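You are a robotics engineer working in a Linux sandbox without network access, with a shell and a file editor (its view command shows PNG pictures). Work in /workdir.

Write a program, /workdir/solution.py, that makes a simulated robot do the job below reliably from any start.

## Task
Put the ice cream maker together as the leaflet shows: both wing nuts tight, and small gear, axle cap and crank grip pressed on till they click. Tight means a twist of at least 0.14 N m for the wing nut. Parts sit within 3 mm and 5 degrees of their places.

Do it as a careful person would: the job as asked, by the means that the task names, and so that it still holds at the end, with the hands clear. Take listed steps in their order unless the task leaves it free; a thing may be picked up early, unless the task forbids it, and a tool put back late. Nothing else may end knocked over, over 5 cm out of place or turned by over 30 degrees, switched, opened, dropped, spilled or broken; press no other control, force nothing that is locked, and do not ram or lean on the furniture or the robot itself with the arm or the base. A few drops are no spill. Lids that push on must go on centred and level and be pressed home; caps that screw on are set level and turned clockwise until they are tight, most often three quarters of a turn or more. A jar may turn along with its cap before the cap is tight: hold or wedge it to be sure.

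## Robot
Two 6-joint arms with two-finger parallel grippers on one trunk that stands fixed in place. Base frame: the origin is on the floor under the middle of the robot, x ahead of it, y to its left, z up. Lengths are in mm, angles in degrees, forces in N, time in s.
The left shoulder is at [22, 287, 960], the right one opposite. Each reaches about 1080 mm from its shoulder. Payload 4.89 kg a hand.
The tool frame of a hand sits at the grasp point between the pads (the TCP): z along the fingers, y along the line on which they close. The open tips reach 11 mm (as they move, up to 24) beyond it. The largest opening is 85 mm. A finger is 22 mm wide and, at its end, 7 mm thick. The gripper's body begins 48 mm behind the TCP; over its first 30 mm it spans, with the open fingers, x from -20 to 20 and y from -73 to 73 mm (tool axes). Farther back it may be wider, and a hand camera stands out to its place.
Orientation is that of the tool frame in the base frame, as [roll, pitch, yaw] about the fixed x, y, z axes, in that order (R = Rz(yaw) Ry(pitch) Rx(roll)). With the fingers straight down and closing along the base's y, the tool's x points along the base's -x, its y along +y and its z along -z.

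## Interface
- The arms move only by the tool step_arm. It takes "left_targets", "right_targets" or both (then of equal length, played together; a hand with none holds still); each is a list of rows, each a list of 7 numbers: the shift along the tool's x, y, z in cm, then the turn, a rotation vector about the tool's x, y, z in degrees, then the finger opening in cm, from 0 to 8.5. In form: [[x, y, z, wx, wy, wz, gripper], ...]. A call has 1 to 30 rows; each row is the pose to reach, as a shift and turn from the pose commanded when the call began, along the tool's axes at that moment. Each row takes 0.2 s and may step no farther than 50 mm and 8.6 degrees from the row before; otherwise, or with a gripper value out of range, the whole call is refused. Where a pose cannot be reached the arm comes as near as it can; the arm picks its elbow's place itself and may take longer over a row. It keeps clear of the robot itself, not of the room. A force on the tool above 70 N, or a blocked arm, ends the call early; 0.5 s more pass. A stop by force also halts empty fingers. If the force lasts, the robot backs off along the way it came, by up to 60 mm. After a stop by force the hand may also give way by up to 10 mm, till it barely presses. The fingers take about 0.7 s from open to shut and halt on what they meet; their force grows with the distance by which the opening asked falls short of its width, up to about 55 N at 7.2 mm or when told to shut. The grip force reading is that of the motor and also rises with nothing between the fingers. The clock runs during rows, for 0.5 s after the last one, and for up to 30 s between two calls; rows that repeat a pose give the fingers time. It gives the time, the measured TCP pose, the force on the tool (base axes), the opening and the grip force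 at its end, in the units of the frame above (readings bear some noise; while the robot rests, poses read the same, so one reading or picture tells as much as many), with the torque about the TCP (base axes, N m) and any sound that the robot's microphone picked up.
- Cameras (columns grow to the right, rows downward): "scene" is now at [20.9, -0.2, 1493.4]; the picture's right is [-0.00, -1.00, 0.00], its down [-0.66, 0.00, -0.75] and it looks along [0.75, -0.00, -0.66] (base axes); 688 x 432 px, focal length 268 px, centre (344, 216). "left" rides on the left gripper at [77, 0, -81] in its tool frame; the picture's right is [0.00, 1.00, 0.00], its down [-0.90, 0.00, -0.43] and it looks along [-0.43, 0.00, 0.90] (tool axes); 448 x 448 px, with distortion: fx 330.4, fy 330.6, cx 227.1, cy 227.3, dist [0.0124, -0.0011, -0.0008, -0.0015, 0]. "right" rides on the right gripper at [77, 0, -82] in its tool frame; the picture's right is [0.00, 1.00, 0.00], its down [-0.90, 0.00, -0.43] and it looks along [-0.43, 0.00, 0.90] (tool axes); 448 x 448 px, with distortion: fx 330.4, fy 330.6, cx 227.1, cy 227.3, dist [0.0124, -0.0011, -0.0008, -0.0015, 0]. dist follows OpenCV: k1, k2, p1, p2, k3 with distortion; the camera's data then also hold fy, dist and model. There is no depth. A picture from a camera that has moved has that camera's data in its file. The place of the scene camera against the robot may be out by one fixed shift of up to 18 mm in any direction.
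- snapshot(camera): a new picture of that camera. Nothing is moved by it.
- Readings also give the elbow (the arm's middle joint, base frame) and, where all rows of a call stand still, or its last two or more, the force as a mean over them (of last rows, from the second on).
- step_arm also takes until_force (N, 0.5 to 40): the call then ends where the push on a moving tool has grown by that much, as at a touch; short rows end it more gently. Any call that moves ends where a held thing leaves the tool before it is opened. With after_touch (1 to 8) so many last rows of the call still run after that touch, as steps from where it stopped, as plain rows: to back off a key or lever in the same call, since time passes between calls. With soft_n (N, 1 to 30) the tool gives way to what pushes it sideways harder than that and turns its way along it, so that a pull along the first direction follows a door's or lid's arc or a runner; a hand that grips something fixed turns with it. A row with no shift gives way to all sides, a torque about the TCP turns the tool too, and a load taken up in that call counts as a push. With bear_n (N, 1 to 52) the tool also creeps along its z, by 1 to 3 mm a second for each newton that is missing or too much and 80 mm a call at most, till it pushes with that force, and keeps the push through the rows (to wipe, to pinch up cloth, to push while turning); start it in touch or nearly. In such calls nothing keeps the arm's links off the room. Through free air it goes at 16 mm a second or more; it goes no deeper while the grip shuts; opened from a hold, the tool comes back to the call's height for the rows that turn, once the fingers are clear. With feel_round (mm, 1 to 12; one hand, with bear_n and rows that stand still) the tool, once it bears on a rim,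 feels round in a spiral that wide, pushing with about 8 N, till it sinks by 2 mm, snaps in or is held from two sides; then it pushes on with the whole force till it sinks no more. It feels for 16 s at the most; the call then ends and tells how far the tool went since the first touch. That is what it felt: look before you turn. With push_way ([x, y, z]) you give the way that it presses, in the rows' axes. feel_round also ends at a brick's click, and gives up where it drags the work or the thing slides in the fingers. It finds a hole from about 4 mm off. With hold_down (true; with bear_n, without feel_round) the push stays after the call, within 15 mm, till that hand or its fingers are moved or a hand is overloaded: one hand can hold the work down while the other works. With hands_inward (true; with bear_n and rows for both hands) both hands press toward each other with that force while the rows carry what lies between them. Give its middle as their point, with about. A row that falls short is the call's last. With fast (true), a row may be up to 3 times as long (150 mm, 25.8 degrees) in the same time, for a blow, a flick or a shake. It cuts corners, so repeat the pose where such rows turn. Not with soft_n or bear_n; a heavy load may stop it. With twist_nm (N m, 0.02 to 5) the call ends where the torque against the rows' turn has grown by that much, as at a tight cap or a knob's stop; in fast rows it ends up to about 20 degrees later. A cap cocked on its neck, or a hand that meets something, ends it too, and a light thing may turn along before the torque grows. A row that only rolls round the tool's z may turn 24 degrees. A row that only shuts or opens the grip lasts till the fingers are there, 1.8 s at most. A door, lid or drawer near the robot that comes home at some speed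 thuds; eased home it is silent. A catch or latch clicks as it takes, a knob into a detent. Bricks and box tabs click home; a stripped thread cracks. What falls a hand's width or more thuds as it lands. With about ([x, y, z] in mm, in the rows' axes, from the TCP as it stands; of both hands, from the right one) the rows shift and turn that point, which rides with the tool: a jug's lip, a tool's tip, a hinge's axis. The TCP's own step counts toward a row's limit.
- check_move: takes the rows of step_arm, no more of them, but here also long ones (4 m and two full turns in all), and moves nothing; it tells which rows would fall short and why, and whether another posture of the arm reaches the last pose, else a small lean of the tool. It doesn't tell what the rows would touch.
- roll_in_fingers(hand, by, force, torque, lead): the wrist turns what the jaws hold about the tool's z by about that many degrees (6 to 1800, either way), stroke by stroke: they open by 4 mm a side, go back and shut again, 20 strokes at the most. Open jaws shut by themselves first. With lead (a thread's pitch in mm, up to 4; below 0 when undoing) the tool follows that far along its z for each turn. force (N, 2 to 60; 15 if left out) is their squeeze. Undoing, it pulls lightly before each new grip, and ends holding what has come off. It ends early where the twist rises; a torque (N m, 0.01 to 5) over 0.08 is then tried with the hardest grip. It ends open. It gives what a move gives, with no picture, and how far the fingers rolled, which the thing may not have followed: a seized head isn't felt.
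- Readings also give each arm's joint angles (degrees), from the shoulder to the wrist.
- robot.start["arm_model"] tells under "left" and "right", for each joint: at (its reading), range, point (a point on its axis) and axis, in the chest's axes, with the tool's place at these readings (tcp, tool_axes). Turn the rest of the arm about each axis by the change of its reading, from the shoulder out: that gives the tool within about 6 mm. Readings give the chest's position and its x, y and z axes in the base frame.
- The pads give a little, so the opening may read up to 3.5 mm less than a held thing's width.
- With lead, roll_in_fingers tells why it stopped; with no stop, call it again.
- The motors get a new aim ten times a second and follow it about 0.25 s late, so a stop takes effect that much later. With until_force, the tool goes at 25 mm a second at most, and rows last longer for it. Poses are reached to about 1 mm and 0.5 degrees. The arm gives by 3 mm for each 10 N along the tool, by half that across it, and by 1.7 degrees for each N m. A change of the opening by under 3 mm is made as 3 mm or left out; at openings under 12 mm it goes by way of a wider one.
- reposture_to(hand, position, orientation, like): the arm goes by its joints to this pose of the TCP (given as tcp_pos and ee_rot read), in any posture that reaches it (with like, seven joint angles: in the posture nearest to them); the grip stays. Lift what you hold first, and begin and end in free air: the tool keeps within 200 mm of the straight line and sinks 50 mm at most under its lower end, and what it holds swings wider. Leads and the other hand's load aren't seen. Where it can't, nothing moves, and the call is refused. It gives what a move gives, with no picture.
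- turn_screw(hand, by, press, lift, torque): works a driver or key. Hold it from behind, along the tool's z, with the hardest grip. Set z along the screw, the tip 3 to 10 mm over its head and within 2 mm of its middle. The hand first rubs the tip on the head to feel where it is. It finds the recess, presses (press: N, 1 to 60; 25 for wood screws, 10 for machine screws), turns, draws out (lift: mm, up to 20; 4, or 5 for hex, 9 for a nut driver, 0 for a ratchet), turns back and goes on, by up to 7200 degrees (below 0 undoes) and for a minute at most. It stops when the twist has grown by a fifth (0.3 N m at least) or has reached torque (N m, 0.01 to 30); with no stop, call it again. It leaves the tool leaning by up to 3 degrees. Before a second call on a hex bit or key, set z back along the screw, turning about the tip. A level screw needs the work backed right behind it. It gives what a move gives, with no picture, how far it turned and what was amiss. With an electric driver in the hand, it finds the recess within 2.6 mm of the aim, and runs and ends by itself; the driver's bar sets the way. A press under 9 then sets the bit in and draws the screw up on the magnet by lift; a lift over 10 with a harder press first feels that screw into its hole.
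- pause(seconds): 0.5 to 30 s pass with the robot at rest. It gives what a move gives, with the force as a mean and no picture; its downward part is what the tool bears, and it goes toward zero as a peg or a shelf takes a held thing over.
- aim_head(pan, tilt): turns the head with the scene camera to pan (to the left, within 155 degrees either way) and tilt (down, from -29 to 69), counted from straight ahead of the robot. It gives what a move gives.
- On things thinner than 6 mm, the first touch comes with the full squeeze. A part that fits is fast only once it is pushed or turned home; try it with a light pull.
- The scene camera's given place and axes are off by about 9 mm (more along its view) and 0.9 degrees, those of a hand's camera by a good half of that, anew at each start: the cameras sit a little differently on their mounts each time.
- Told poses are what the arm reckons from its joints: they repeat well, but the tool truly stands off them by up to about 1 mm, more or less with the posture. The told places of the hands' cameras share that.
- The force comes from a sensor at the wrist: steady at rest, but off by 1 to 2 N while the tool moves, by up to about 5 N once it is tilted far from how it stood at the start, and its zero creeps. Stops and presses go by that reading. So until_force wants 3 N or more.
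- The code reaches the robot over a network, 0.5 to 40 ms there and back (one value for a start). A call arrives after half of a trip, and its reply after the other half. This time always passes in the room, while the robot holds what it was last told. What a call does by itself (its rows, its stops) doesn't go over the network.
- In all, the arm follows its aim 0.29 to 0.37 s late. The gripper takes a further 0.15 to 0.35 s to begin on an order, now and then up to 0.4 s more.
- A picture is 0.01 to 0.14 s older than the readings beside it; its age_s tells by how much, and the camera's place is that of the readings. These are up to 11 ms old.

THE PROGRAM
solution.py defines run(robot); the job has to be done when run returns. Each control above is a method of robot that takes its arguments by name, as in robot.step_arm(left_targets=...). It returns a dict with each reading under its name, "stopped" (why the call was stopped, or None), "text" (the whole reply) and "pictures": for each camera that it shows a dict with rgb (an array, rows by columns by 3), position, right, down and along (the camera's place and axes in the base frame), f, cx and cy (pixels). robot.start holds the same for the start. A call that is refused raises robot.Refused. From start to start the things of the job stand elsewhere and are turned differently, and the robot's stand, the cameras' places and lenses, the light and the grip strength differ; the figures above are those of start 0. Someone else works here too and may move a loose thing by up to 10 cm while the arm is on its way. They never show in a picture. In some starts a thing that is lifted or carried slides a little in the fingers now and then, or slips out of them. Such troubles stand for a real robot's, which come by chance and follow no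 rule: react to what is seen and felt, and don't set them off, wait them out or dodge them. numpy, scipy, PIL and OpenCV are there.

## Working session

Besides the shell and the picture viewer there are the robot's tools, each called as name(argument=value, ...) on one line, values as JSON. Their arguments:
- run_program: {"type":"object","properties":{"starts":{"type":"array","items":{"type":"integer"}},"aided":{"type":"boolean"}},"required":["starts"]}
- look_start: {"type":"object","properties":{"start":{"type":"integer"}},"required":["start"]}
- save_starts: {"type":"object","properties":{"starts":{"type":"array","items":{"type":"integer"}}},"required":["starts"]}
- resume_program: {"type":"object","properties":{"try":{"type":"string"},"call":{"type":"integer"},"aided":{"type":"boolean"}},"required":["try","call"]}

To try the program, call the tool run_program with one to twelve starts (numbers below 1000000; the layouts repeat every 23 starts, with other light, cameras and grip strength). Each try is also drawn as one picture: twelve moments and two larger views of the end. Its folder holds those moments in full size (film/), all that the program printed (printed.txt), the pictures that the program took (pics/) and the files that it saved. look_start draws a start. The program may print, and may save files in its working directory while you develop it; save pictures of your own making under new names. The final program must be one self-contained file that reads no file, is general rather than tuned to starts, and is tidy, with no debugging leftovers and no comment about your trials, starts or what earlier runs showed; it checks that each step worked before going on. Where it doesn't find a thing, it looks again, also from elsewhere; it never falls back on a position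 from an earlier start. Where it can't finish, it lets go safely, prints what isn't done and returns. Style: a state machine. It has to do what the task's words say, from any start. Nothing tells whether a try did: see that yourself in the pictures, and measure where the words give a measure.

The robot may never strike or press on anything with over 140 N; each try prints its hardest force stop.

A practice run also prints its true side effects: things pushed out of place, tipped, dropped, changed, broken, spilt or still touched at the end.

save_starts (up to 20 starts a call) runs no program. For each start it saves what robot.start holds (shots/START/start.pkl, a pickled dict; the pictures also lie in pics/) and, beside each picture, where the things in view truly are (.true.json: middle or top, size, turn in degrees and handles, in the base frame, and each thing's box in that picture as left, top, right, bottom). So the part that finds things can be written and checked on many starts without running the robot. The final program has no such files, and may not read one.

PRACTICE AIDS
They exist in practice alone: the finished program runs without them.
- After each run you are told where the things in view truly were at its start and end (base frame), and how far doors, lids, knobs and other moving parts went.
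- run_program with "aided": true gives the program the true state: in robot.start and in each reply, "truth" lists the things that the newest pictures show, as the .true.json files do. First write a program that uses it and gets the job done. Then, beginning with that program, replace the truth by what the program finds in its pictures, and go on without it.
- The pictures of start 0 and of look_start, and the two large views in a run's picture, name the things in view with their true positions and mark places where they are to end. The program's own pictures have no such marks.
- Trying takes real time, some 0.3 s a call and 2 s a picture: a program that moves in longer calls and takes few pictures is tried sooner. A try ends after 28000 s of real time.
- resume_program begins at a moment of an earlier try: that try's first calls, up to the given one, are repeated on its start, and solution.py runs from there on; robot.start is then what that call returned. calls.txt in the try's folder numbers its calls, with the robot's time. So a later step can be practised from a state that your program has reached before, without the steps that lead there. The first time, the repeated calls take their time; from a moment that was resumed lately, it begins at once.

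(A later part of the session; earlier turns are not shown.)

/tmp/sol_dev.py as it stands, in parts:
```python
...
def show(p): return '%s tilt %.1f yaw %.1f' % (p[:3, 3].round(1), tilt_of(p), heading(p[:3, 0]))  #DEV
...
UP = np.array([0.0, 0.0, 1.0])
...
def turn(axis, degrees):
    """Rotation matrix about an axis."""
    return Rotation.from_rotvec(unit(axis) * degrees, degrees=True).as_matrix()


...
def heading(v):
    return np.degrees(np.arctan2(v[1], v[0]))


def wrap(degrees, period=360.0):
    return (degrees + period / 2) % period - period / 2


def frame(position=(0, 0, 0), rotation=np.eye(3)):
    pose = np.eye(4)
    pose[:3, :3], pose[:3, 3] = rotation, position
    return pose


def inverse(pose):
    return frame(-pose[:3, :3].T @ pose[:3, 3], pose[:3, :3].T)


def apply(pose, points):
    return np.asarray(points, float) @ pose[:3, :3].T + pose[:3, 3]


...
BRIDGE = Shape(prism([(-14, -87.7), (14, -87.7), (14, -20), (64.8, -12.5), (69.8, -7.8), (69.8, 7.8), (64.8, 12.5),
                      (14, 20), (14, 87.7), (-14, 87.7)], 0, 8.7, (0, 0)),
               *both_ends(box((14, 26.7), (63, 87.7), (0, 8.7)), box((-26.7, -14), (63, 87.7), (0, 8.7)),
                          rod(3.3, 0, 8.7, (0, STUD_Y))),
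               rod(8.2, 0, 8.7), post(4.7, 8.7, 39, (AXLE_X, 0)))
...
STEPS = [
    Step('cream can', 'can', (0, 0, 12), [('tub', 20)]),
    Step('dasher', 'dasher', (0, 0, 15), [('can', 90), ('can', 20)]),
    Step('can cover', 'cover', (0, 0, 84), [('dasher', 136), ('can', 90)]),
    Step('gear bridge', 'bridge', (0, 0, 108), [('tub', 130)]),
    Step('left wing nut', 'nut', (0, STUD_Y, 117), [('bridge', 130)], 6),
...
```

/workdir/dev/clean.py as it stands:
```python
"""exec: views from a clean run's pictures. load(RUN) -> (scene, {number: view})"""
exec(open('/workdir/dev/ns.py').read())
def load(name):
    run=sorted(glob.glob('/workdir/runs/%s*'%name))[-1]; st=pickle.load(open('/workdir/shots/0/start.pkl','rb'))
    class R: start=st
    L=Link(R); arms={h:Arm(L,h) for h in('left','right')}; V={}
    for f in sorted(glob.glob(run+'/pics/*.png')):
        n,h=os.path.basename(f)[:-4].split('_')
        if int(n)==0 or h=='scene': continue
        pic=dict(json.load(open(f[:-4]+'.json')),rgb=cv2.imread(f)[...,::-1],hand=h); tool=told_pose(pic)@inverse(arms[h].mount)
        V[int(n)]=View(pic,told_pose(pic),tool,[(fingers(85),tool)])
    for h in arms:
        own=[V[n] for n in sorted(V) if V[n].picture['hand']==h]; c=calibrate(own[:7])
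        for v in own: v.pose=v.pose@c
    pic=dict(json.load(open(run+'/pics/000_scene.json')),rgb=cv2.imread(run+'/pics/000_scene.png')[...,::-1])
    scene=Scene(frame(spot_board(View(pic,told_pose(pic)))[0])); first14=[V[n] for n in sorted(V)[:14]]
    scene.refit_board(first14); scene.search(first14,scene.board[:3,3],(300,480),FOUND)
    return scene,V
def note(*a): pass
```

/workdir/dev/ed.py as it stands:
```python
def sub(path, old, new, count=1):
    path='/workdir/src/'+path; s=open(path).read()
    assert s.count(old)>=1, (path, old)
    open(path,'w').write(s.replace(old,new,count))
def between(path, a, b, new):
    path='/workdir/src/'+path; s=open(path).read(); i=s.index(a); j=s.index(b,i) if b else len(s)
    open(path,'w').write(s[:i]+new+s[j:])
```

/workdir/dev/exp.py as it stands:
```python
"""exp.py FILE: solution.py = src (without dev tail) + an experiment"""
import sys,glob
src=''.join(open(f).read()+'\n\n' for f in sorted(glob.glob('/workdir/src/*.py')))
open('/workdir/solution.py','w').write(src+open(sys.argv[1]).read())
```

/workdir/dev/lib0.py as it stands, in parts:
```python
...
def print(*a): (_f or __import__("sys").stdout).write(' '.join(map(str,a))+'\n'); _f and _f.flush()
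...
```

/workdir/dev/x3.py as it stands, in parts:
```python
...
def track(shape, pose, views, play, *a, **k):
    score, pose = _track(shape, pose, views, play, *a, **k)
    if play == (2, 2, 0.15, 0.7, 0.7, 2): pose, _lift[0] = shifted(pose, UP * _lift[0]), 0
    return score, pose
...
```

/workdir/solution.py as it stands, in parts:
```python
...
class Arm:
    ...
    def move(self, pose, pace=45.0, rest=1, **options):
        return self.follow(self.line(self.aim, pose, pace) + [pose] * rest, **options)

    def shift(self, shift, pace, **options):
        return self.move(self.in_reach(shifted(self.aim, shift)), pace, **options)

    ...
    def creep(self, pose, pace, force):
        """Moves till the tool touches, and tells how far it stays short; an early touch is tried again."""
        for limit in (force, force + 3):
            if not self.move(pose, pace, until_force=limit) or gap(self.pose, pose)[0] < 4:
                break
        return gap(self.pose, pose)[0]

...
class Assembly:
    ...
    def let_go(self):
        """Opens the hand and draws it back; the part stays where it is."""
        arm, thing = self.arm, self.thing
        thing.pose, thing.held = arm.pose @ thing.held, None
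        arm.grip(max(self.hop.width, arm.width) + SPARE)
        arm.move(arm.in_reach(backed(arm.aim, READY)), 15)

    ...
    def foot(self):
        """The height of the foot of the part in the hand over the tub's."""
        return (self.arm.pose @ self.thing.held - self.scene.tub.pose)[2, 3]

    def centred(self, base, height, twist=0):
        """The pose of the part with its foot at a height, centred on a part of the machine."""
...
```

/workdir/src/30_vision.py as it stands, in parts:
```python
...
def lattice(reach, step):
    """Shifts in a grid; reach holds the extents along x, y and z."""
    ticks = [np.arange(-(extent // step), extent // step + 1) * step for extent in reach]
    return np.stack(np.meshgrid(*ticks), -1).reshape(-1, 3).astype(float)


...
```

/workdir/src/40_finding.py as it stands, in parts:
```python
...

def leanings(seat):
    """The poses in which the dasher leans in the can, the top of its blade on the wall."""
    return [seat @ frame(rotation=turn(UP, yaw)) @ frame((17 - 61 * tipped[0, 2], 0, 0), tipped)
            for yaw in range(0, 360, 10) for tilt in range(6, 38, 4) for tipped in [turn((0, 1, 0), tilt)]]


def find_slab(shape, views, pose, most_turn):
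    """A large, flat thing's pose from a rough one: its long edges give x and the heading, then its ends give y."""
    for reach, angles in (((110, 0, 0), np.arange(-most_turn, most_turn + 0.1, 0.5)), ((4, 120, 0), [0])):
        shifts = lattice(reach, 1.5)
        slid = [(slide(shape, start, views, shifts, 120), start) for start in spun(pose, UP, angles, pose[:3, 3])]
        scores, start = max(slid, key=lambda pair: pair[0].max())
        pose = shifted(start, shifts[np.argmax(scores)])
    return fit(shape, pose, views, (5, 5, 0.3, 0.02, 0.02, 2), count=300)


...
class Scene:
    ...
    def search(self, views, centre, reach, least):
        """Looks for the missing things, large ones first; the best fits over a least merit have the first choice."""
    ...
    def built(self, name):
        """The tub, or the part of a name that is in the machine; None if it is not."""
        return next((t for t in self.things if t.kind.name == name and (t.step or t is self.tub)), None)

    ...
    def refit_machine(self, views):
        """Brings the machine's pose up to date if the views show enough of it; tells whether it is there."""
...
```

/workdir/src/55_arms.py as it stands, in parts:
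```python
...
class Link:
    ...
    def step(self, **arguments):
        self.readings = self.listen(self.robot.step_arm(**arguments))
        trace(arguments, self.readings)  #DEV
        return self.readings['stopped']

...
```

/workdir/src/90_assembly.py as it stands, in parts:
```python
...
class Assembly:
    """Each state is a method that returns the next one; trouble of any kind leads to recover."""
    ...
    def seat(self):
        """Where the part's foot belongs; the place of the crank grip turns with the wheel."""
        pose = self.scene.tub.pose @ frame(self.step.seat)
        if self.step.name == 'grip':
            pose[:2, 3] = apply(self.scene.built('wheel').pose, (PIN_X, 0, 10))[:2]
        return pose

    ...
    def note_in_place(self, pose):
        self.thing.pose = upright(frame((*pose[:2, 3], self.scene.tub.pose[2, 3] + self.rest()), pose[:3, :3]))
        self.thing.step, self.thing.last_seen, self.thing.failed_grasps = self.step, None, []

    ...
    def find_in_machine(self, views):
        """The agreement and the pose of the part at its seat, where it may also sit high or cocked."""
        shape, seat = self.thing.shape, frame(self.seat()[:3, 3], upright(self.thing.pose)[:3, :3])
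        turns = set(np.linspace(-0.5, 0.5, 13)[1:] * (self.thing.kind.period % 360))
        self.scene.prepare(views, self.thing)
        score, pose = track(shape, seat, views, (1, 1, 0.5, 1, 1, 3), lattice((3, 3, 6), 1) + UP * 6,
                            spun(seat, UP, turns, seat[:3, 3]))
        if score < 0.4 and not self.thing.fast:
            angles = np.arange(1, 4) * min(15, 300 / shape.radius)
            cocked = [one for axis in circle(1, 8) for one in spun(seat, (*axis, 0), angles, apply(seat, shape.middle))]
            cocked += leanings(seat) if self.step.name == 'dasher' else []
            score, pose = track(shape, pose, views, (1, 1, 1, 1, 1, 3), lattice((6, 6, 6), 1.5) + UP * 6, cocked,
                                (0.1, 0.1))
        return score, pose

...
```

View /tmp/p.png

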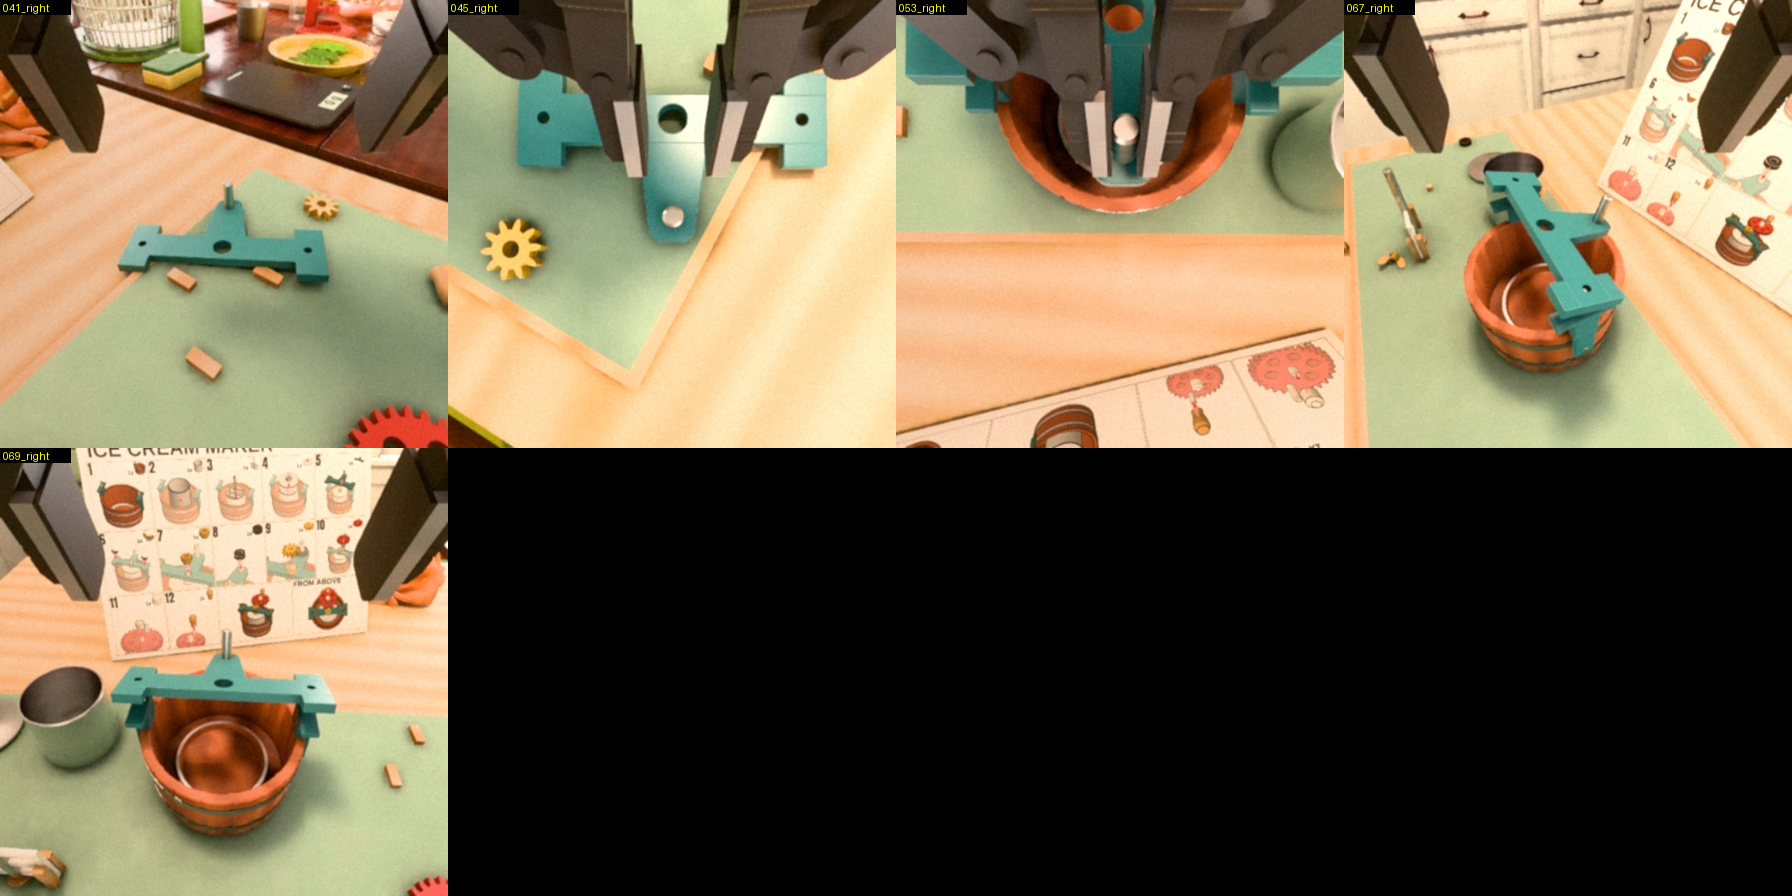

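```bash
cd /workdir && grep -n "leanings" src/*.py dev/*.py | head; python3 - <<'EOF'
exec(open('dev/ed.py').read())
between('40_finding.py','def leanings(seat):','def find_slab','''def stuck_poses(name, seat):
    """How a long part may be stuck at its seat: the dasher leaning on the can's wall, the bridge on the studs' tips."""
    if name == 'dasher':
        return [seat @ frame(rotation=turn(UP, yaw)) @ frame((17 - 61 * tipped[0, 2], 0, 0), tipped)
                for yaw in range(0, 360, 10) for tilt in range(6, 38, 4) for tipped in [turn((0, 1, 0), tilt)]]
    if name == 'bridge':
        return [seat @ frame(UP * 12, turn((0, 1, 0), tilt)) for tilt in range(-32, 33, 4)]
    return []


''')
sub('90_assembly.py','''            cocked += leanings(seat) if self.step.name == 'dasher' else []
            score, pose = track(shape, pose, views, (1, 1, 1, 1, 1, 3), lattice((6, 6, 6), 1.5) + UP * 6, cocked,
                                (0.1, 0.1))
''','''            score, pose = track(shape, pose, views, (1, 1, 1, 1, 1, 3), lattice((6, 6, 6), 1.5) + UP * 6,
                                cocked + stuck_poses(self.step.name, seat), (0.1, 0.1))
''')
EOF
cat > dev/t_hang.py <<'EOF'
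exec(open('/workdir/dev/clean.py').read())
import time
def log(*a): pass
def truth(*a): pass
for run,pairs in (('060_start325',[(67,69)]),('058_start327',[(144,146),(218,221),(260,263)])):
    scene,V=load(run)
    scene.tub.pose = frame(scene.tub.pose[:3, 3], turn(UP, wrap(heading(scene.tub.pose[:3, 0]), 180)))
    job=Assembly.__new__(Assembly); job.scene=scene; job.step=STEPS[3]; job.thing=[t for t in scene.things if t.kind.name=='bridge'][0]
    for pair in pairs:
        vs=[V[n] for n in pair]; job.note_in_place(job.seat()); scene.refit_machine(vs); t=time.time()
        score,pose=job.find_in_machine(vs); print(run,pair,round(score,2),show(inverse(job.seat())@pose),'middle',apply(pose,BRIDGE.middle).round(),round(time.time()-t,1),'s')
EOF
python3 dev/build.py >/dev/null; cat dev/ns.py | head; timeout 500 python3 dev/t_hang.py 2>&1 | tail; grep -n "^SEEN\|^FOUND\|SEEN, \|GLIMPSED =" src/*.py | head -3
```

```text
src/40_finding.py:222:def leanings(seat):
src/90_assembly.py:487:            cocked += leanings(seat) if self.step.name == 'dasher' else []
dev/t_lean.py:3:def leanings(seat):
dev/t_lean.py:9:    s,p=track(DASHER,seat,views,(1,1,1,1,1,3),lattice((6,6,3),1.5)+UP*3,leanings(seat),(0.1,0.1))
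"""exec this: loads the program's pieces (with DEV lines) into the namespace."""
import sys,glob,pickle,time,os,json
sys.path.insert(0,'/workdir/dev')
for _f in sorted(glob.glob(os.environ.get('SRC','/workdir/src')+'/*.py')): exec(compile(open(_f).read(),_f,'exec'))
from mont import mont
np.set_printoptions(suppress=True,precision=2,linewidth=160)
def log(*a): print(*a)
060_start325 (67, 69) 0.54 [-1.2 -0.5 17.4] tilt 19.5 yaw 0.4 middle [917. -50. 895.] 0.4 s
058_start327 (144, 146) 0.65 [-3.6 -0.3 13. ] tilt 8.0 yaw -1.5 middle [859. -48. 900.] 0.5 s
058_start327 (218, 221) 0.65 [-3.9 -0.1 13.2] tilt 7.7 yaw -1.8 middle [860. -49. 900.] 0.5 s
058_start327 (260, 263) 0.65 [-0.5  0.1  0.6] tilt 0.1 yaw -0.0 middle [863. -51. 887.] 0.1 s
src/40_finding.py:5:SEEN, GLIMPSED = 0.28, 0.2  # agreements of its edges alone
```

```bash
cd /workdir && cat > dev/x7.py <<'EOF'
MOST_SETBACKS = 8
del STEPS[4:]
_insert, _n = Assembly.insert, [0]
def insert(self):
    if self.step.name != 'bridge' or _n[0] >= 2:
        return _insert(self)
    _n[0] += 1
    rng = np.random.default_rng(int(abs(self.scene.board[:2, 3]).sum() * 1000) + _n[0])
    a, r, tw = rng.uniform(0, 2 * np.pi), rng.uniform(2, 3), rng.uniform(-1, 1)
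    off = frame((r * np.cos(a), r * np.sin(a), 0), turn(UP, tw))
    log('INJECT', off[:2, 3], tw)
    self.arm.move(self.centred(self.scene.tub, 137) @ off @ inverse(self.thing.held))
    self.arm.shift(UP * -11, 2.5, until_force=4)
    log('   released at', self.foot())
    self.let_go()
    self.note_in_place(self.thing.pose)
    return self.check
Assembly.insert = insert
EOF
python3 dev/exp.py dev/x7.py && python3 -c "import ast;ast.parse(open('solution.py').read())"
```

```text
(no output)
```

run_program(starts=[324,325,326,329,330,333], aided=true)

```text
start 324: the program ran to its end; ended at 306 s after 145 calls; force stops 0; side effects: none; picture: runs/061_start324/film.png
truly, at the start (base frame, mm): cream can middle [920.0, 70.0, 798.0], turned -90.0 degrees; dasher middle [775.0, 70.0, 820.0], turned -90.0 degrees; can cover middle [920.0, 190.0, 770.0], turned -90.0 degrees; gear bridge middle [931.0, -354.0, 786.0], turned 103.0 degrees; flanged bush middle [897.0, 278.0, 767.0], turned -171.0 degrees; wheel spacer middle [800.0, 315.0, 763.0], turned 24.0 degrees; crank wheel middle [765.0, -280.0, 774.0], turned -90.0 degrees; wing nut middle [730.0, 109.0, 766.0], turned -151.0 degrees; wing nut middle [664.0, 291.0, 756.0], turned 34.0 degrees; small gear middle [812.0, -361.0, 764.0], turned -62.0 degrees; axle cap middle [730.0, -385.0, 767.0], turned -90.0 degrees; crank grip middle [760.0, -455.0, 777.0], turned -90.0 degrees; ice cream maker work board middle [840.0, -100.0, 774.0], turned -90.0 degrees
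truly, at the end (base frame, mm): cream can middle [890.0, -100.0, 810.0], turned -73.0 degrees; dasher middle [890.0, -99.0, 835.0], turned -90.0 degrees; can cover middle [890.0, -100.0, 854.0], turned -54.0 degrees; gear bridge middle [912.0, -100.0, 886.0], turned -90.0 degrees; flanged bush middle [897.0, 278.0, 767.0], turned -171.0 degrees; wheel spacer middle [800.0, 315.0, 763.0], turned 24.0 degrees; crank wheel middle [765.0, -280.0, 774.0], turned -90.0 degrees; wing nut middle [732.0, 110.0, 766.0], turned -151.0 degrees; wing nut middle [664.0, 291.0, 756.0], turned 34.0 degrees; small gear middle [812.0, -361.0, 764.0], turned -62.0 degrees; axle cap middle [730.0, -385.0, 767.0], turned -90.0 degrees; crank grip middle [760.0, -455.0, 777.0], turned -90.0 degrees
Setback (gear bridge): the part is out of place
The ice cream maker is put together.

start 325: the program ran to its end; ended at 389 s after 181 calls; force stops 0; side effects: none; picture: runs/061_start325/film.png
truly, at the start (base frame, mm): cream can middle [920.0, 120.0, 798.0], turned -90.0 degrees; dasher middle [775.0, 120.0, 820.0], turned -90.0 degrees; can cover middle [920.0, 240.0, 770.0], turned -90.0 degrees; gear bridge middle [947.0, -342.0, 782.0], turned -152.0 degrees; flanged bush middle [812.0, 394.0, 761.0], turned 2.0 degrees; wheel spacer middle [897.0, 345.0, 763.0], turned 112.0 degrees; crank wheel middle [751.0, -245.0, 774.0], turned 61.0 degrees; wing nut middle [739.0, 96.0, 766.0], turned -25.0 degrees; wing nut middle [680.0, 163.0, 759.0], turned 117.0 degrees; small gear middle [888.0, -433.0, 764.0], turned -129.0 degrees; axle cap middle [730.0, -335.0, 767.0], turned -90.0 degrees; crank grip middle [764.0, -394.0, 770.0], turned -54.0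 degrees; ice cream maker work board middle [840.0, -50.0, 774.0], turned -90.0 degrees; ice cream maker tub middle [890.0, -50.0, 824.0], turned -90.0 degrees
truly, at the end (base frame, mm): cream can middle [890.0, -50.0, 810.0], turned -57.0 degrees; dasher middle [891.0, -50.0, 835.0], turned -88.0 degrees; can cover middle [891.0, -50.0, 854.0], turned -61.0 degrees; gear bridge middle [912.0, -49.0, 886.0], turned -89.0 degrees; flanged bush middle [812.0, 394.0, 761.0], turned 2.0 degrees; wheel spacer middle [897.0, 345.0, 763.0], turned 112.0 degrees; crank wheel middle [751.0, -245.0, 774.0], turned 61.0 degrees; wing nut middle [737.0, 97.0, 766.0], turned -26.0 degrees; wing nut middle [680.0, 163.0, 759.0], turned 117.0 degrees; small gear middle [888.0, -433.0, 764.0], turned -129.0 degrees; axle cap middle [730.0, -335.0, 767.0], turned -90.0 degrees; crank grip middle [768.0, -391.0, 770.0], turned 24.0 degrees
truly, parts that move: salad spinner crank turns from 0 (shut) to 360 (open) degrees: 0 at the start, 0 to 0 on the way, 0 at the end
Setback (gear bridge): the part is out of place
Setback (gear bridge): the part is out of place
The ice cream maker is put together.

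start 326: the program ran to its end; ended at 251 s after 119 calls; force stops 0; side effects: none; picture: runs/061_start326/film.png
truly, at the start (base frame, mm): cream can middle [837.0, 172.0, 798.0], turned 26.0 degrees; dasher middle [725.0, 170.0, 820.0], turned -90.0 degrees; can cover middle [870.0, 290.0, 770.0], turned -90.0 degrees; gear bridge middle [861.0, -230.0, 786.0], turned -90.0 degrees; flanged bush middle [791.0, 411.0, 767.0], turned 78.0 degrees; wheel spacer middle [882.0, 378.0, 763.0], turned 116.0 degrees; crank wheel middle [715.0, -180.0, 774.0], turned -90.0 degrees; wing nut middle [728.0, 88.0, 766.0], turned -145.0 degrees; wing nut middle [644.0, 173.0, 768.0], turned -49.0 degrees; small gear middle [833.0, -382.0, 764.0], turned -162.0 degrees; axle cap middle [680.0, -285.0, 767.0], turned -90.0 degrees; crank grip middle [700.0, -329.0, 770.0], turned 176.0 degrees; ice cream maker work board middle [790.0, 0.0, 774.0], turned -90.0 degrees; ice cream maker tub middle [840.0, 0.0, 824.0], turned -90.0 degrees
truly, at the end (base frame, mm): cream can middle [839.0, 0.0, 810.0], turned 66.0 degrees; dasher middle [840.0, 0.0, 835.0], turned 89.0 degrees; can cover middle [839.0, -1.0, 854.0], turned -6.0 degrees; gear bridge middle [861.0, 0.0, 886.0], turned -90.0 degrees; flanged bush middle [791.0, 411.0, 767.0], turned 78.0 degrees; wheel spacer middle [882.0, 378.0, 763.0], turned 116.0 degrees; crank wheel middle [715.0, -180.0, 774.0], turned -90.0 degrees; wing nut middle [730.0, 89.0, 766.0], turned -145.0 degrees; wing nut middle [644.0, 173.0, 768.0], turned -49.0 degrees; small gear middle [833.0, -382.0, 764.0], turned -162.0 degrees; axle cap middle [680.0, -285.0, 767.0], turned -90.0 degrees; crank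 grip middle [700.0, -324.0, 770.0], turned 98.0 degrees
The ice cream maker is put together.

start 329: the program ran to its end; ended at 420 s after 198 calls; force stops 0; side effects: none; picture: runs/061_start329/film.png
truly, at the start (base frame, mm): cream can middle [899.0, 158.0, 798.0], turned -24.0 degrees; dasher middle [725.0, 170.0, 820.0], turned -90.0 degrees; can cover middle [892.0, 381.0, 770.0], turned -101.0 degrees; gear bridge middle [852.0, -286.0, 786.0], turned 56.0 degrees; flanged bush middle [805.0, 441.0, 758.0], turned -104.0 degrees; wheel spacer middle [711.0, 389.0, 763.0], turned 123.0 degrees; crank wheel middle [680.0, -126.0, 774.0], turned -17.0 degrees; wing nut middle [954.0, 276.0, 757.0], turned 122.0 degrees; wing nut middle [628.0, 244.0, 761.0], turned -173.0 degrees; small gear middle [745.0, -290.0, 764.0], turned -90.0 degrees; axle cap middle [680.0, -285.0, 767.0], turned -90.0 degrees; crank grip middle [730.0, -368.0, 770.0], turned -32.0 degrees; ice cream maker work board middle [790.0, 0.0, 774.0], turned -90.0 degrees; ice cream maker tub middle [840.0, 0.0, 824.0], turned -90.0 degrees
truly, at the end (base frame, mm): cream can middle [840.0, 0.0, 810.0], turned -25.0 degrees; dasher middle [840.0, 0.0, 835.0], turned 90.0 degrees; can cover middle [841.0, 0.0, 854.0], turned -38.0 degrees; gear bridge middle [861.0, 0.0, 886.0], turned -90.0 degrees; flanged bush middle [805.0, 441.0, 758.0], turned -104.0 degrees; wheel spacer middle [711.0, 389.0, 763.0], turned 123.0 degrees; crank wheel middle [680.0, -126.0, 774.0], turned -17.0 degrees; small gear middle [745.0, -290.0, 764.0], turned -90.0 degrees; axle cap middle [680.0, -285.0, 767.0], turned -90.0 degrees; crank grip middle [733.0, -364.0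, 770.0], turned 46.0 degrees
truly, parts that move: kitchen scale tare button slides from 0 (shut) to 2 (open) mm: -0 at the start, -0 to -0 on the way, -0 at the end
Setback (can cover): the part has slipped out of the hand
Setback (gear bridge): the part has slipped out of the hand
Setback (gear bridge): the part is out of place
Setback (gear bridge): the part is out of place
The ice cream maker is put together.

start 330: the program ran to its end; ended at 330 s after 160 calls; force stops 0; side effects: none; picture: runs/061_start330/film.png
truly, at the start (base frame, mm): cream can middle [964.0, 231.0, 798.0], turned 69.0 degrees; dasher middle [775.0, 220.0, 820.0], turned -90.0 degrees; can cover middle [827.0, 473.0, 769.0], turned 179.0 degrees; gear bridge middle [952.0, -245.0, 781.0], turned -163.0 degrees; flanged bush middle [887.0, 338.0, 767.0], turned -13.0 degrees; wheel spacer middle [931.0, 379.0, 763.0], turned 44.0 degrees; crank wheel middle [738.0, -1.0, 774.0], turned 121.0 degrees; wing nut middle [826.0, 204.0, 766.0], turned -111.0 degrees; wing nut middle [681.0, 417.0, 758.0], turned -80.0 degrees; small gear middle [887.0, -332.0, 764.0], turned 109.0 degrees; axle cap middle [714.0, -216.0, 767.0], turned -14.0 degrees; crank grip middle [771.0, -268.0, 770.0], turned -46.0 degrees
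truly, at the end (base frame, mm): cream can middle [890.0, 49.0, 810.0], turned 69.0 degrees; dasher middle [890.0, 49.0, 835.0], turned 90.0 degrees; can cover middle [890.0, 49.0, 854.0], turned 99.0 degrees; gear bridge middle [912.0, 50.0, 886.0], turned -90.0 degrees; flanged bush middle [887.0, 338.0, 767.0], turned -13.0 degrees; crank wheel middle [738.0, -1.0, 774.0], turned 121.0 degrees; wing nut middle [827.0, 206.0, 766.0], turned -111.0 degrees; wing nut middle [681.0, 417.0, 758.0], turned -80.0 degrees; small gear middle [887.0, -332.0, 764.0], turned 109.0 degrees; axle cap middle [714.0, -216.0, 767.0], turned -14.0 degrees; crank grip middle [775.0, -265.0, 770.0], turned 32.0 degrees
truly, parts that move: salad spinner crank turns from 0 (shut) to 360 (open) degrees: 0 at the start, 0 to 0 on the way, 0 at the end
Setback (gear bridge): the part is out of place
Setback (gear bridge): the part is out of place
The ice cream maker is put together.

start 333: the program ran to its end; ended at 259 s after 120 calls; force stops 0; side effects: none; picture: runs/061_start333/film.png
truly, at the start (base frame, mm): cream can middle [920.0, 220.0, 798.0], turned -90.0 degrees; dasher middle [775.0, 220.0, 820.0], turned -90.0 degrees; can cover middle [912.0, 444.0, 770.0], turned -161.0 degrees; gear bridge middle [911.0, -180.0, 786.0], turned -90.0 degrees; flanged bush middle [924.0, 335.0, 767.0], turned -174.0 degrees; wheel spacer middle [819.0, 374.0, 763.0], turned -173.0 degrees; crank wheel middle [785.0, -120.0, 774.0], turned 78.0 degrees; wing nut middle [809.0, 235.0, 766.0], turned 36.0 degrees; wing nut middle [745.0, 450.0, 766.0], turned -4.0 degrees; small gear middle [821.0, -265.0, 764.0], turned -123.0 degrees; axle cap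 middle [721.0, -272.0, 767.0], turned -90.0 degrees; crank grip middle [768.0, -294.0, 770.0], turned 148.0 degrees; ice cream maker work board middle [840.0, 50.0, 774.0], turned -90.0 degrees; ice cream maker tub middle [890.0, 50.0, 824.0], turned -90.0 degrees
truly, at the end (base frame, mm): cream can middle [890.0, 49.0, 810.0], turned -66.0 degrees; dasher middle [890.0, 49.0, 835.0], turned 89.0 degrees; can cover middle [890.0, 48.0, 854.0], turned -143.0 degrees; gear bridge middle [911.0, 50.0, 886.0], turned -90.0 degrees; flanged bush middle [924.0, 335.0, 767.0], turned -174.0 degrees; wheel spacer middle [819.0, 374.0, 763.0], turned -173.0 degrees; crank wheel middle [785.0, -120.0, 774.0], turned 78.0 degrees; wing nut middle [811.0, 236.0, 766.0], turned 36.0 degrees; small gear middle [821.0, -265.0, 764.0], turned -123.0 degrees; axle cap middle [721.0, -272.0, 767.0], turned -90.0 degrees; crank grip middle [771.0, -289.0, 770.0], turned 70.0 degrees
The ice cream maker is put together.
```

```bash
cd /workdir; for s in 324 325 326 329 330 333; do echo "#### $s"; awk '/INJECT/{on=1} on' runs/061_start$s/log.txt | grep -E "^(INJECT|   released|peck|seated|check|!!)" | cut -c1-110 | awk '/^peck/{n++; next} {if(n){print "   " n " pecks"; n=0}; print}' | head -16; done
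cat > /tmp/f.py <<'EOF'
import re,glob
for f in sorted(glob.glob('/workdir/runs/06[01]*/log.txt')):
    m=0
    for l in open(f):
        g=re.search(r' F\[([^\]]*)\]',l)
        if g: m=max(m,sum(float(x)**2 for x in g.group(1).split(','))**.5)
    print(f.split('/')[3],round(m,1),end='; ')
EOF
python3 /tmp/f.py
```

```text
#### 324
INJECT [-2.32 -0.54] -0.6
   released at 129.84
check 0.6 off [-2.58 -0.15 12.15] tilt 8.1 yaw -1.31 #33
!! TROUBLE Trouble('the part is out of place') 
INJECT [-1.9 -1.6] 0.08
   released at 129.72
check 0.61 off [ 0.43 -0.21  0.14] tilt 0.13 yaw 0.19 #38
#### 325
INJECT [-2.16  1.4 ] 0.23
   released at 130.08
check 0.48 off [-0.25 -0.38 20.47] tilt 38.02 yaw 0.35 #34
!! TROUBLE Trouble('the part is out of place') 
INJECT [-2.19  0.47] 0.04
   released at 128.7
check 0.51 off [-2.73  0.04 11.58] tilt 8.02 yaw 2.75 #41
!! TROUBLE Trouble('the part is out of place') 
   1 pecks
seated 109.93 of 108
check 0.51 off [ 0.14  0.07 -0.17] tilt 0.14 yaw 1.18 #46
#### 326
INJECT [2.14 0.34] -0.28
   released at 130.56
check 0.56 off [-0.53  0.2   0.26] tilt 0.08 yaw -0.01 #34
#### 329
INJECT [-2.92 -0.23] 0.33
   released at 131.15
check 0.63 off [-2.67 -0.02 12.35] tilt 7.91 yaw 2.1 #44
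!! TROUBLE Trouble('the part is out of place') 
INJECT [2.52 0.03] -0.36
   released at 130.2
check 0.51 off [ 2.88 -0.56 19.3 ] tilt 38.77 yaw -0.4 #49
!! TROUBLE Trouble('the part is out of place') 
   1 pecks
seated 108.83 of 108
check 0.63 off [-0.4  -0.32  0.52] tilt 0.37 yaw 0.18 #53
#### 330
INJECT [-2.26  0.93] 0.82
   released at 129.35
check 0.62 off [-2.56 -0.25 12.09] tilt 8.09 yaw 2.13 #34
!! TROUBLE Trouble('the part is out of place') 
INJECT [0.5  2.95] -0.39
   released at 130.66
check 0.5 off [ 0.47  0.32 19.16] tilt 19.9 yaw -0.66 #40
!! TROUBLE Trouble('the part is out of place') 
   1 pecks
seated 107.87 of 108
check 0.47 off [ 0.24  0.08 -0.01] tilt 0.18 yaw -0.02 #44
#### 333
INJECT [-1.91  0.68] -0.56
   released at 127.95
check 0.58 off [-0.03  0.01 -0.16] tilt 0.12 yaw -0.13 #33
060_start324 7.1; 060_start325 3.5; 060_start326 3.7; 060_start327 2.9; 060_start329 2.5; 060_start330 7.7; 060_start331 8.5; 060_start333 2.5; 061_start324 2.8; 061_start325 4.5; 061_start326 2.8; 061_start329 3.2; 061_start330 3.3; 061_start333 2.5; 
```

```bash
cd /workdir && sed -n 44,64p src/25_parts.py && python3 - <<'EOF'
exec(open('dev/ed.py').read())
sub('40_finding.py','range(-32, 33, 4)','range(-40, 41, 4)')
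EOF
cat > dev/x8.py <<'EOF'
MOST_SETBACKS = 4
STEPS[:] = [s for s in STEPS[:10] if s.name not in ('nut',)]
_insert, _n = Assembly.insert, Counter()
def insert(self):
    name = self.step.name
    if name not in ('can', 'cover', 'wheel') or _n[name] >= 1:
        return _insert(self)
    _n[name] += 1
    rng = np.random.default_rng(int(abs(self.scene.board[:2, 3]).sum() * 1000) + len(_n))
    a, r = rng.uniform(0, 2 * np.pi), rng.uniform(2, 3) + 2.5 * (name == 'can')
    off = frame((r * np.cos(a), r * np.sin(a), 0))
    log('INJECT', name, off[:2, 3])
    base, height = self.step.gates[-1 if name == 'can' else 0]
    self.arm.creep(self.centred(self.scene.built(base), height + 7) @ off @ inverse(self.thing.held), 5, 5)
    self.arm.shift(UP * -11, 2.5, until_force=4)
    log('   released at', self.foot())
    self.let_go()
    self.note_in_place(self.thing.pose)
    return self.check
Assembly.insert = insert
EOF
python3 dev/exp.py dev/x8.py && python3 -c "import ast;ast.parse(open('solution.py').read())"
```

```text
# The leaflet's steps. A part's seat is where its foot ends up in the tub's frame; before it is fastened
# it stands proud of that. On the way down it passes gates: each is the part that it has to be centred
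# on, and the height at which they meet. A press fit takes a force of up to press.
Step = namedtuple('Step', 'title name seat gates proud press', defaults=(0, 0))
STEPS = [
    Step('cream can', 'can', (0, 0, 12), [('tub', 20)]),
    Step('dasher', 'dasher', (0, 0, 15), [('can', 90), ('can', 20)]),
    Step('can cover', 'cover', (0, 0, 84), [('dasher', 136), ('can', 90)]),
    Step('gear bridge', 'bridge', (0, 0, 108), [('tub', 130)]),
    Step('left wing nut', 'nut', (0, STUD_Y, 117), [('bridge', 130)], 6),
    Step('right wing nut', 'nut', (0, -STUD_Y, 117), [('bridge', 130)], 6),
    Step('flanged bush', 'bush', (0, 0, 109.5), [('dasher', 136), ('bridge', 116.7)]),
    Step('wheel spacer', 'spacer', (AXLE_X, 0, 117), [('bridge', 147)]),
    Step('small gear', 'gear', (0, 0, 126), [('bridge', 136)], 1, 62),
    Step('crank wheel', 'wheel', (AXLE_X, 0, 126), [('bridge', 147), ('gear', 136)]),
    Step('axle cap', 'cap', (AXLE_X, 0, 137), [('bridge', 147)], 1, 54),
    Step('crank grip', 'grip', (AXLE_X + PIN_X, 0, 136), [('wheel', 156)], 3, 32),
]
```

run_program(starts=[324,326,327,330,331,333], aided=true)

```text
start 324: the program ran to its end; ended at 830 s after 418 calls; force stops 0; side effects: none; picture: runs/062_start324/film.png
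truly, at the start (base frame, mm): cream can middle [920.0, 70.0, 798.0], turned -90.0 degrees; dasher middle [775.0, 70.0, 820.0], turned -90.0 degrees; can cover middle [920.0, 190.0, 770.0], turned -90.0 degrees; gear bridge middle [931.0, -354.0, 786.0], turned 103.0 degrees; flanged bush middle [897.0, 278.0, 767.0], turned -171.0 degrees; wheel spacer middle [800.0, 315.0, 763.0], turned 24.0 degrees; crank wheel middle [765.0, -280.0, 774.0], turned -90.0 degrees; wing nut middle [730.0, 109.0, 766.0], turned -151.0 degrees; wing nut middle [664.0, 291.0, 756.0], turned 34.0 degrees; small gear middle [812.0, -361.0, 764.0], turned -62.0 degrees; axle cap middle [730.0, -385.0, 767.0], turned -90.0 degrees; crank grip middle [760.0, -455.0, 777.0], turned -90.0 degrees; ice cream maker work board middle [840.0, -100.0, 774.0], turned -90.0 degrees
truly, at the end (base frame, mm): cream can middle [890.0, -100.0, 810.0], turned -61.0 degrees; can cover middle [891.0, -99.0, 854.0], turned -65.0 degrees; gear bridge middle [912.0, -99.0, 886.0], turned -90.0 degrees; wheel spacer middle [947.0, -99.0, 880.0], turned 45.0 degrees; crank wheel middle [1042.0, -98.0, 757.0], turned -156.0 degrees; wing nut middle [732.0, 110.0, 766.0], turned -151.0 degrees; wing nut middle [664.0, 291.0, 756.0], turned 34.0 degrees; small gear middle [891.0, -100.0, 890.0], turned -162.0 degrees; axle cap middle [730.0, -385.0, 767.0], turned -90.0 degrees; crank grip middle [760.0, -455.0, 777.0], turned -90.0 degrees
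truly, parts that move: kitchen scale tare button slides from 0 (shut) to 2 (open) mm: -0 at the start, -0 to -0 on the way, -0 at the end
Setback (cream can): the part is out of place
Setback (wheel spacer): the part has moved
Setback (wheel spacer): the part is not where it was
Setback (crank wheel): the part is not in the machine
Setback (crank wheel): something is missing
Setback (crank wheel): something is missing
Setback (crank wheel): something is missing
Not done: crank wheel.

start 326: the program ran to its end; ended at 592 s after 324 calls; force stops 0; side effects: none; picture: runs/062_start326/film.png
truly, at the start (base frame, mm): cream can middle [837.0, 172.0, 798.0], turned 26.0 degrees; dasher middle [725.0, 170.0, 820.0], turned -90.0 degrees; can cover middle [870.0, 290.0, 770.0], turned -90.0 degrees; gear bridge middle [861.0, -230.0, 786.0], turned -90.0 degrees; flanged bush middle [791.0, 411.0, 767.0], turned 78.0 degrees; wheel spacer middle [882.0, 378.0, 763.0], turned 116.0 degrees; crank wheel middle [715.0, -180.0, 774.0], turned -90.0 degrees; wing nut middle [728.0, 88.0, 766.0], turned -145.0 degrees; wing nut middle [644.0, 173.0, 768.0], turned -49.0 degrees; small gear middle [833.0, -382.0, 764.0], turned -162.0 degrees; axle cap middle [680.0, -285.0, 767.0], turned -90.0 degrees; crank grip middle [700.0, -329.0, 770.0], turned 176.0 degrees; ice cream maker work board middle [790.0, 0.0, 774.0], turned -90.0 degrees; ice cream maker tub middle [840.0, 0.0, 824.0], turned -90.0 degrees
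truly, at the end (base frame, mm): cream can middle [839.0, 0.0, 810.0], turned 73.0 degrees; dasher middle [853.0, 2.0, 833.0], turned 97.0 degrees; can cover middle [824.0, -30.0, 859.0], turned -73.0 degrees; gear bridge middle [733.0, -94.0, 778.0], turned 119.0 degrees; flanged bush middle [791.0, 411.0, 767.0], turned 78.0 degrees; wheel spacer middle [882.0, 378.0, 763.0], turned 116.0 degrees; crank wheel middle [715.0, -180.0, 774.0], turned -90.0 degrees; wing nut middle [644.0, 173.0, 768.0], turned -49.0 degrees; small gear middle [833.0, -382.0, 764.0], turned -161.0 degrees; axle cap middle [680.0, -285.0, 767.0], turned -90.0 degrees; crank grip middle [700.0, -324.0, 770.0], turned 98.0 degrees
truly, parts that move: kitchen scale tare button slides from 0 (shut) to 2 (open) mm: -0 at the start, -0 to -0 on the way, -0 at the end
Setback (gear bridge): the part finds no way in
Setback (gear bridge): the part finds no way in
Setback (gear bridge): the part finds no way in
Setback (gear bridge): the part sits badly in the hand
Not done: gear bridge, flanged bush, wheel spacer, small gear, crank wheel.

start 327: the program ran to its end; ended at 586 s after 279 calls; force stops 0; side effects: none; picture: runs/062_start327/film.png
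truly, at the start (base frame, mm): cream can middle [832.0, 148.0, 798.0], turned -19.0 degrees; dasher middle [725.0, 120.0, 820.0], turned -90.0 degrees; can cover middle [877.0, 336.0, 770.0], turned -125.0 degrees; gear bridge middle [863.0, -255.0, 787.0], turned 94.0 degrees; flanged bush middle [752.0, 207.0, 767.0], turned -7.0 degrees; wheel spacer middle [783.0, 328.0, 763.0], turned -114.0 degrees; crank wheel middle [715.0, -230.0, 774.0], turned -90.0 degrees; wing nut middle [734.0, 32.0, 766.0], turned -137.0 degrees; wing nut middle [628.0, 213.0, 761.0], turned 8.0 degrees; small gear middle [873.0, -385.0, 764.0], turned -138.0 degrees; axle cap middle [665.0, -328.0, 767.0], turned -73.0 degrees; crank grip middle [690.0, -407.0, 770.0], turned 89.0 degrees; ice cream maker work board middle [790.0, -50.0, 774.0], turned -90.0 degrees; ice cream maker tub middle [840.0, -50.0, 824.0], turned -90.0 degrees
truly, at the end (base frame, mm): cream can middle [841.0, -50.0, 810.0], turned 29.0 degrees; dasher middle [841.0, -49.0, 835.0], turned 89.0 degrees; can cover middle [841.0, -49.0, 854.0], turned -71.0 degrees; gear bridge middle [863.0, -50.0, 886.0], turned -91.0 degrees; flanged bush middle [841.0, -49.0, 876.0], turned 66.0 degrees; wheel spacer middle [898.0, -50.0, 880.0], turned -3.0 degrees; crank wheel middle [898.0, -50.0, 900.0], turned -91.0 degrees; wing nut middle [628.0, 213.0, 761.0], turned 8.0 degrees; small gear middle [841.0, -49.0, 890.0], turned -126.0 degrees; axle cap middle [665.0, -328.0, 767.0], turned -73.0 degrees; crank grip middle [690.0, -407.0, 770.0], turned 89.0 degrees
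Setback (gear bridge): the part has slipped out of the hand
Setback (gear bridge): the part is out of place
The ice cream maker is put together.

start 330: the program ran to its end; ended at 686 s after 342 calls; force stops 0; side effects: none; picture: runs/062_start330/film.png
truly, at the start (base frame, mm): cream can middle [964.0, 231.0, 798.0], turned 69.0 degrees; dasher middle [775.0, 220.0, 820.0], turned -90.0 degrees; can cover middle [827.0, 473.0, 769.0], turned 179.0 degrees; gear bridge middle [952.0, -245.0, 781.0], turned -163.0 degrees; flanged bush middle [887.0, 338.0, 767.0], turned -13.0 degrees; wheel spacer middle [931.0, 379.0, 763.0], turned 44.0 degrees; crank wheel middle [738.0, -1.0, 774.0], turned 121.0 degrees; wing nut middle [826.0, 204.0, 766.0], turned -111.0 degrees; wing nut middle [681.0, 417.0, 758.0], turned -80.0 degrees; small gear middle [887.0, -332.0, 764.0], turned 109.0 degrees; axle cap middle [714.0, -216.0, 767.0], turned -14.0 degrees; crank grip middle [771.0, -268.0, 770.0], turned -46.0 degrees
truly, at the end (base frame, mm): cream can middle [891.0, 50.0, 810.0], turned 69.0 degrees; dasher middle [891.0, 50.0, 835.0], turned 91.0 degrees; can cover middle [891.0, 50.0, 854.0], turned 99.0 degrees; gear bridge middle [912.0, 50.0, 886.0], turned -90.0 degrees; flanged bush middle [892.0, 50.0, 876.0], turned -22.0 degrees; wheel spacer middle [948.0, 50.0, 880.0], turned 84.0 degrees; crank wheel middle [948.0, 50.0, 900.0], turned -90.0 degrees; wing nut middle [681.0, 417.0, 758.0], turned -80.0 degrees; small gear middle [891.0, 50.0, 890.0], turned 91.0 degrees; axle cap middle [714.0, -216.0, 767.0], turned -14.0 degrees; crank grip middle [775.0, -265.0, 770.0], turned 32.0 degrees
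truly, parts that move: salad spinner crank turns from 0 (shut) to 360 (open) degrees: 0 at the start, 0 to 0 on the way, 0 at the end; kitchen scale tare button slides from 0 (shut) to 2 (open) mm: -0 at the start, -0 to -0 on the way, -0 at the end
Setback (cream can): the part is out of place
Setback (flanged bush): the part is not in the hand
Setback (crank wheel): the part is not in the machine
The ice cream maker is put together.

start 331: the program ran to its end; ended at 971 s after 444 calls; force stops 0; side effects: none; picture: runs/062_start331/film.png
truly, at the start (base frame, mm): cream can middle [812.0, 108.0, 798.0], turned -102.0 degrees; dasher middle [725.0, 120.0, 820.0], turned -90.0 degrees; can cover middle [891.0, 293.0, 770.0], turned 45.0 degrees; gear bridge middle [880.0, -256.0, 787.0], turned -145.0 degrees; flanged bush middle [770.0, 268.0, 767.0], turned 149.0 degrees; wheel spacer middle [721.0, 397.0, 754.0], turned 13.0 degrees; crank wheel middle [686.0, -204.0, 774.0], turned -99.0 degrees; wing nut middle [920.0, 157.0, 766.0], turned -173.0 degrees; wing nut middle [674.0, 335.0, 766.0], turned -63.0 degrees; small gear middle [777.0, -402.0, 764.0], turned 116.0 degrees; axle cap middle [680.0, -335.0, 767.0], turned -90.0 degrees; crank grip middle [728.0, -325.0, 770.0], turned 30.0 degrees
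truly, at the end (base frame, mm): cream can middle [839.0, -51.0, 810.0], turned -66.0 degrees; dasher middle [839.0, -50.0, 835.0], turned 91.0 degrees; can cover middle [840.0, -50.0, 854.0], turned 90.0 degrees; gear bridge middle [861.0, -51.0, 886.0], turned -89.0 degrees; flanged bush middle [840.0, -50.0, 876.0], turned -175.0 degrees; wheel spacer middle [896.0, -50.0, 880.0], turned -100.0 degrees; crank wheel middle [897.0, -50.0, 900.0], turned -89.0 degrees; wing nut middle [922.0, 158.0, 766.0], turned -173.0 degrees; wing nut middle [675.0, 333.0, 766.0], turned -63.0 degrees; small gear middle [839.0, -50.0, 890.0], turned 127.0 degrees; axle cap middle [680.0, -335.0, 767.0], turned -90.0 degrees; crank grip middle [730.0, -329.0, 770.0], turned -47.0 degrees
truly, parts that move: kitchen scale tare button slides from 0 (shut) to 2 (open) mm: -0 at the start, -0 to -0 on the way, -0 at the end
Setback (cream can): the part is out of place
Setback (gear bridge): the part has moved
Setback (gear bridge): the part is not where it was
Setback (gear bridge): the fingers met something
Setback (flanged bush): the part has slipped out of the hand
Setback (flanged bush): the part has slipped out of the hand
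Setback (flanged bush): the part has slipped out of the hand
Setback (wheel spacer): the part is out of place
Setback (crank wheel): the part is out of place
The ice cream maker is put together.

start 333: the program ran to its end; ended at 359 s after 175 calls; force stops 0; side effects: none; picture: runs/062_start333/film.png
truly, at the start (base frame, mm): cream can middle [920.0, 220.0, 798.0], turned -90.0 degrees; dasher middle [775.0, 220.0, 820.0], turned -90.0 degrees; can cover middle [912.0, 444.0, 770.0], turned -161.0 degrees; gear bridge middle [911.0, -180.0, 786.0], turned -90.0 degrees; flanged bush middle [924.0, 335.0, 767.0], turned -174.0 degrees; wheel spacer middle [819.0, 374.0, 763.0], turned -173.0 degrees; crank wheel middle [785.0, -120.0, 774.0], turned 78.0 degrees; wing nut middle [809.0, 235.0, 766.0], turned 36.0 degrees; wing nut middle [745.0, 450.0, 766.0], turned -4.0 degrees; small gear middle [821.0, -265.0, 764.0], turned -123.0 degrees; axle cap middle [721.0, -272.0, 767.0], turned -90.0 degrees; crank grip middle [768.0, -294.0, 770.0], turned 148.0 degrees; ice cream maker work board middle [840.0, 50.0, 774.0], turned -90.0 degrees; ice cream maker tub middle [890.0, 50.0, 824.0], turned -90.0 degrees
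truly, at the end (base frame, mm): cream can middle [890.0, 50.0, 810.0], turned -74.0 degrees; dasher middle [876.0, 51.0, 834.0], turned 85.0 degrees; can cover middle [909.0, 23.0, 860.0], turned 169.0 degrees; gear bridge middle [912.0, 50.0, 891.0], turned -91.0 degrees; flanged bush middle [924.0, 335.0, 767.0], turned -174.0 degrees; wheel spacer middle [819.0, 374.0, 763.0], turned -173.0 degrees; crank wheel middle [785.0, -120.0, 774.0], turned 78.0 degrees; small gear middle [821.0, -265.0, 764.0], turned -123.0 degrees; axle cap middle [721.0, -272.0, 767.0], turned -90.0 degrees; crank grip middle [770.0, -289.0, 770.0], turned 70.0 degrees
truly, parts that move: kitchen scale tare button slides from 0 (shut) to 2 (open) mm: -0 at the start, -0 to -0 on the way, -0 at the end
Setback (gear bridge): the part is out of place
Setback (gear bridge): the part is out of place
Setback (gear bridge): the part is out of place
Setback (gear bridge): the part is out of place
Not done: gear bridge, flanged bush, wheel spacer, small gear, crank wheel.
```

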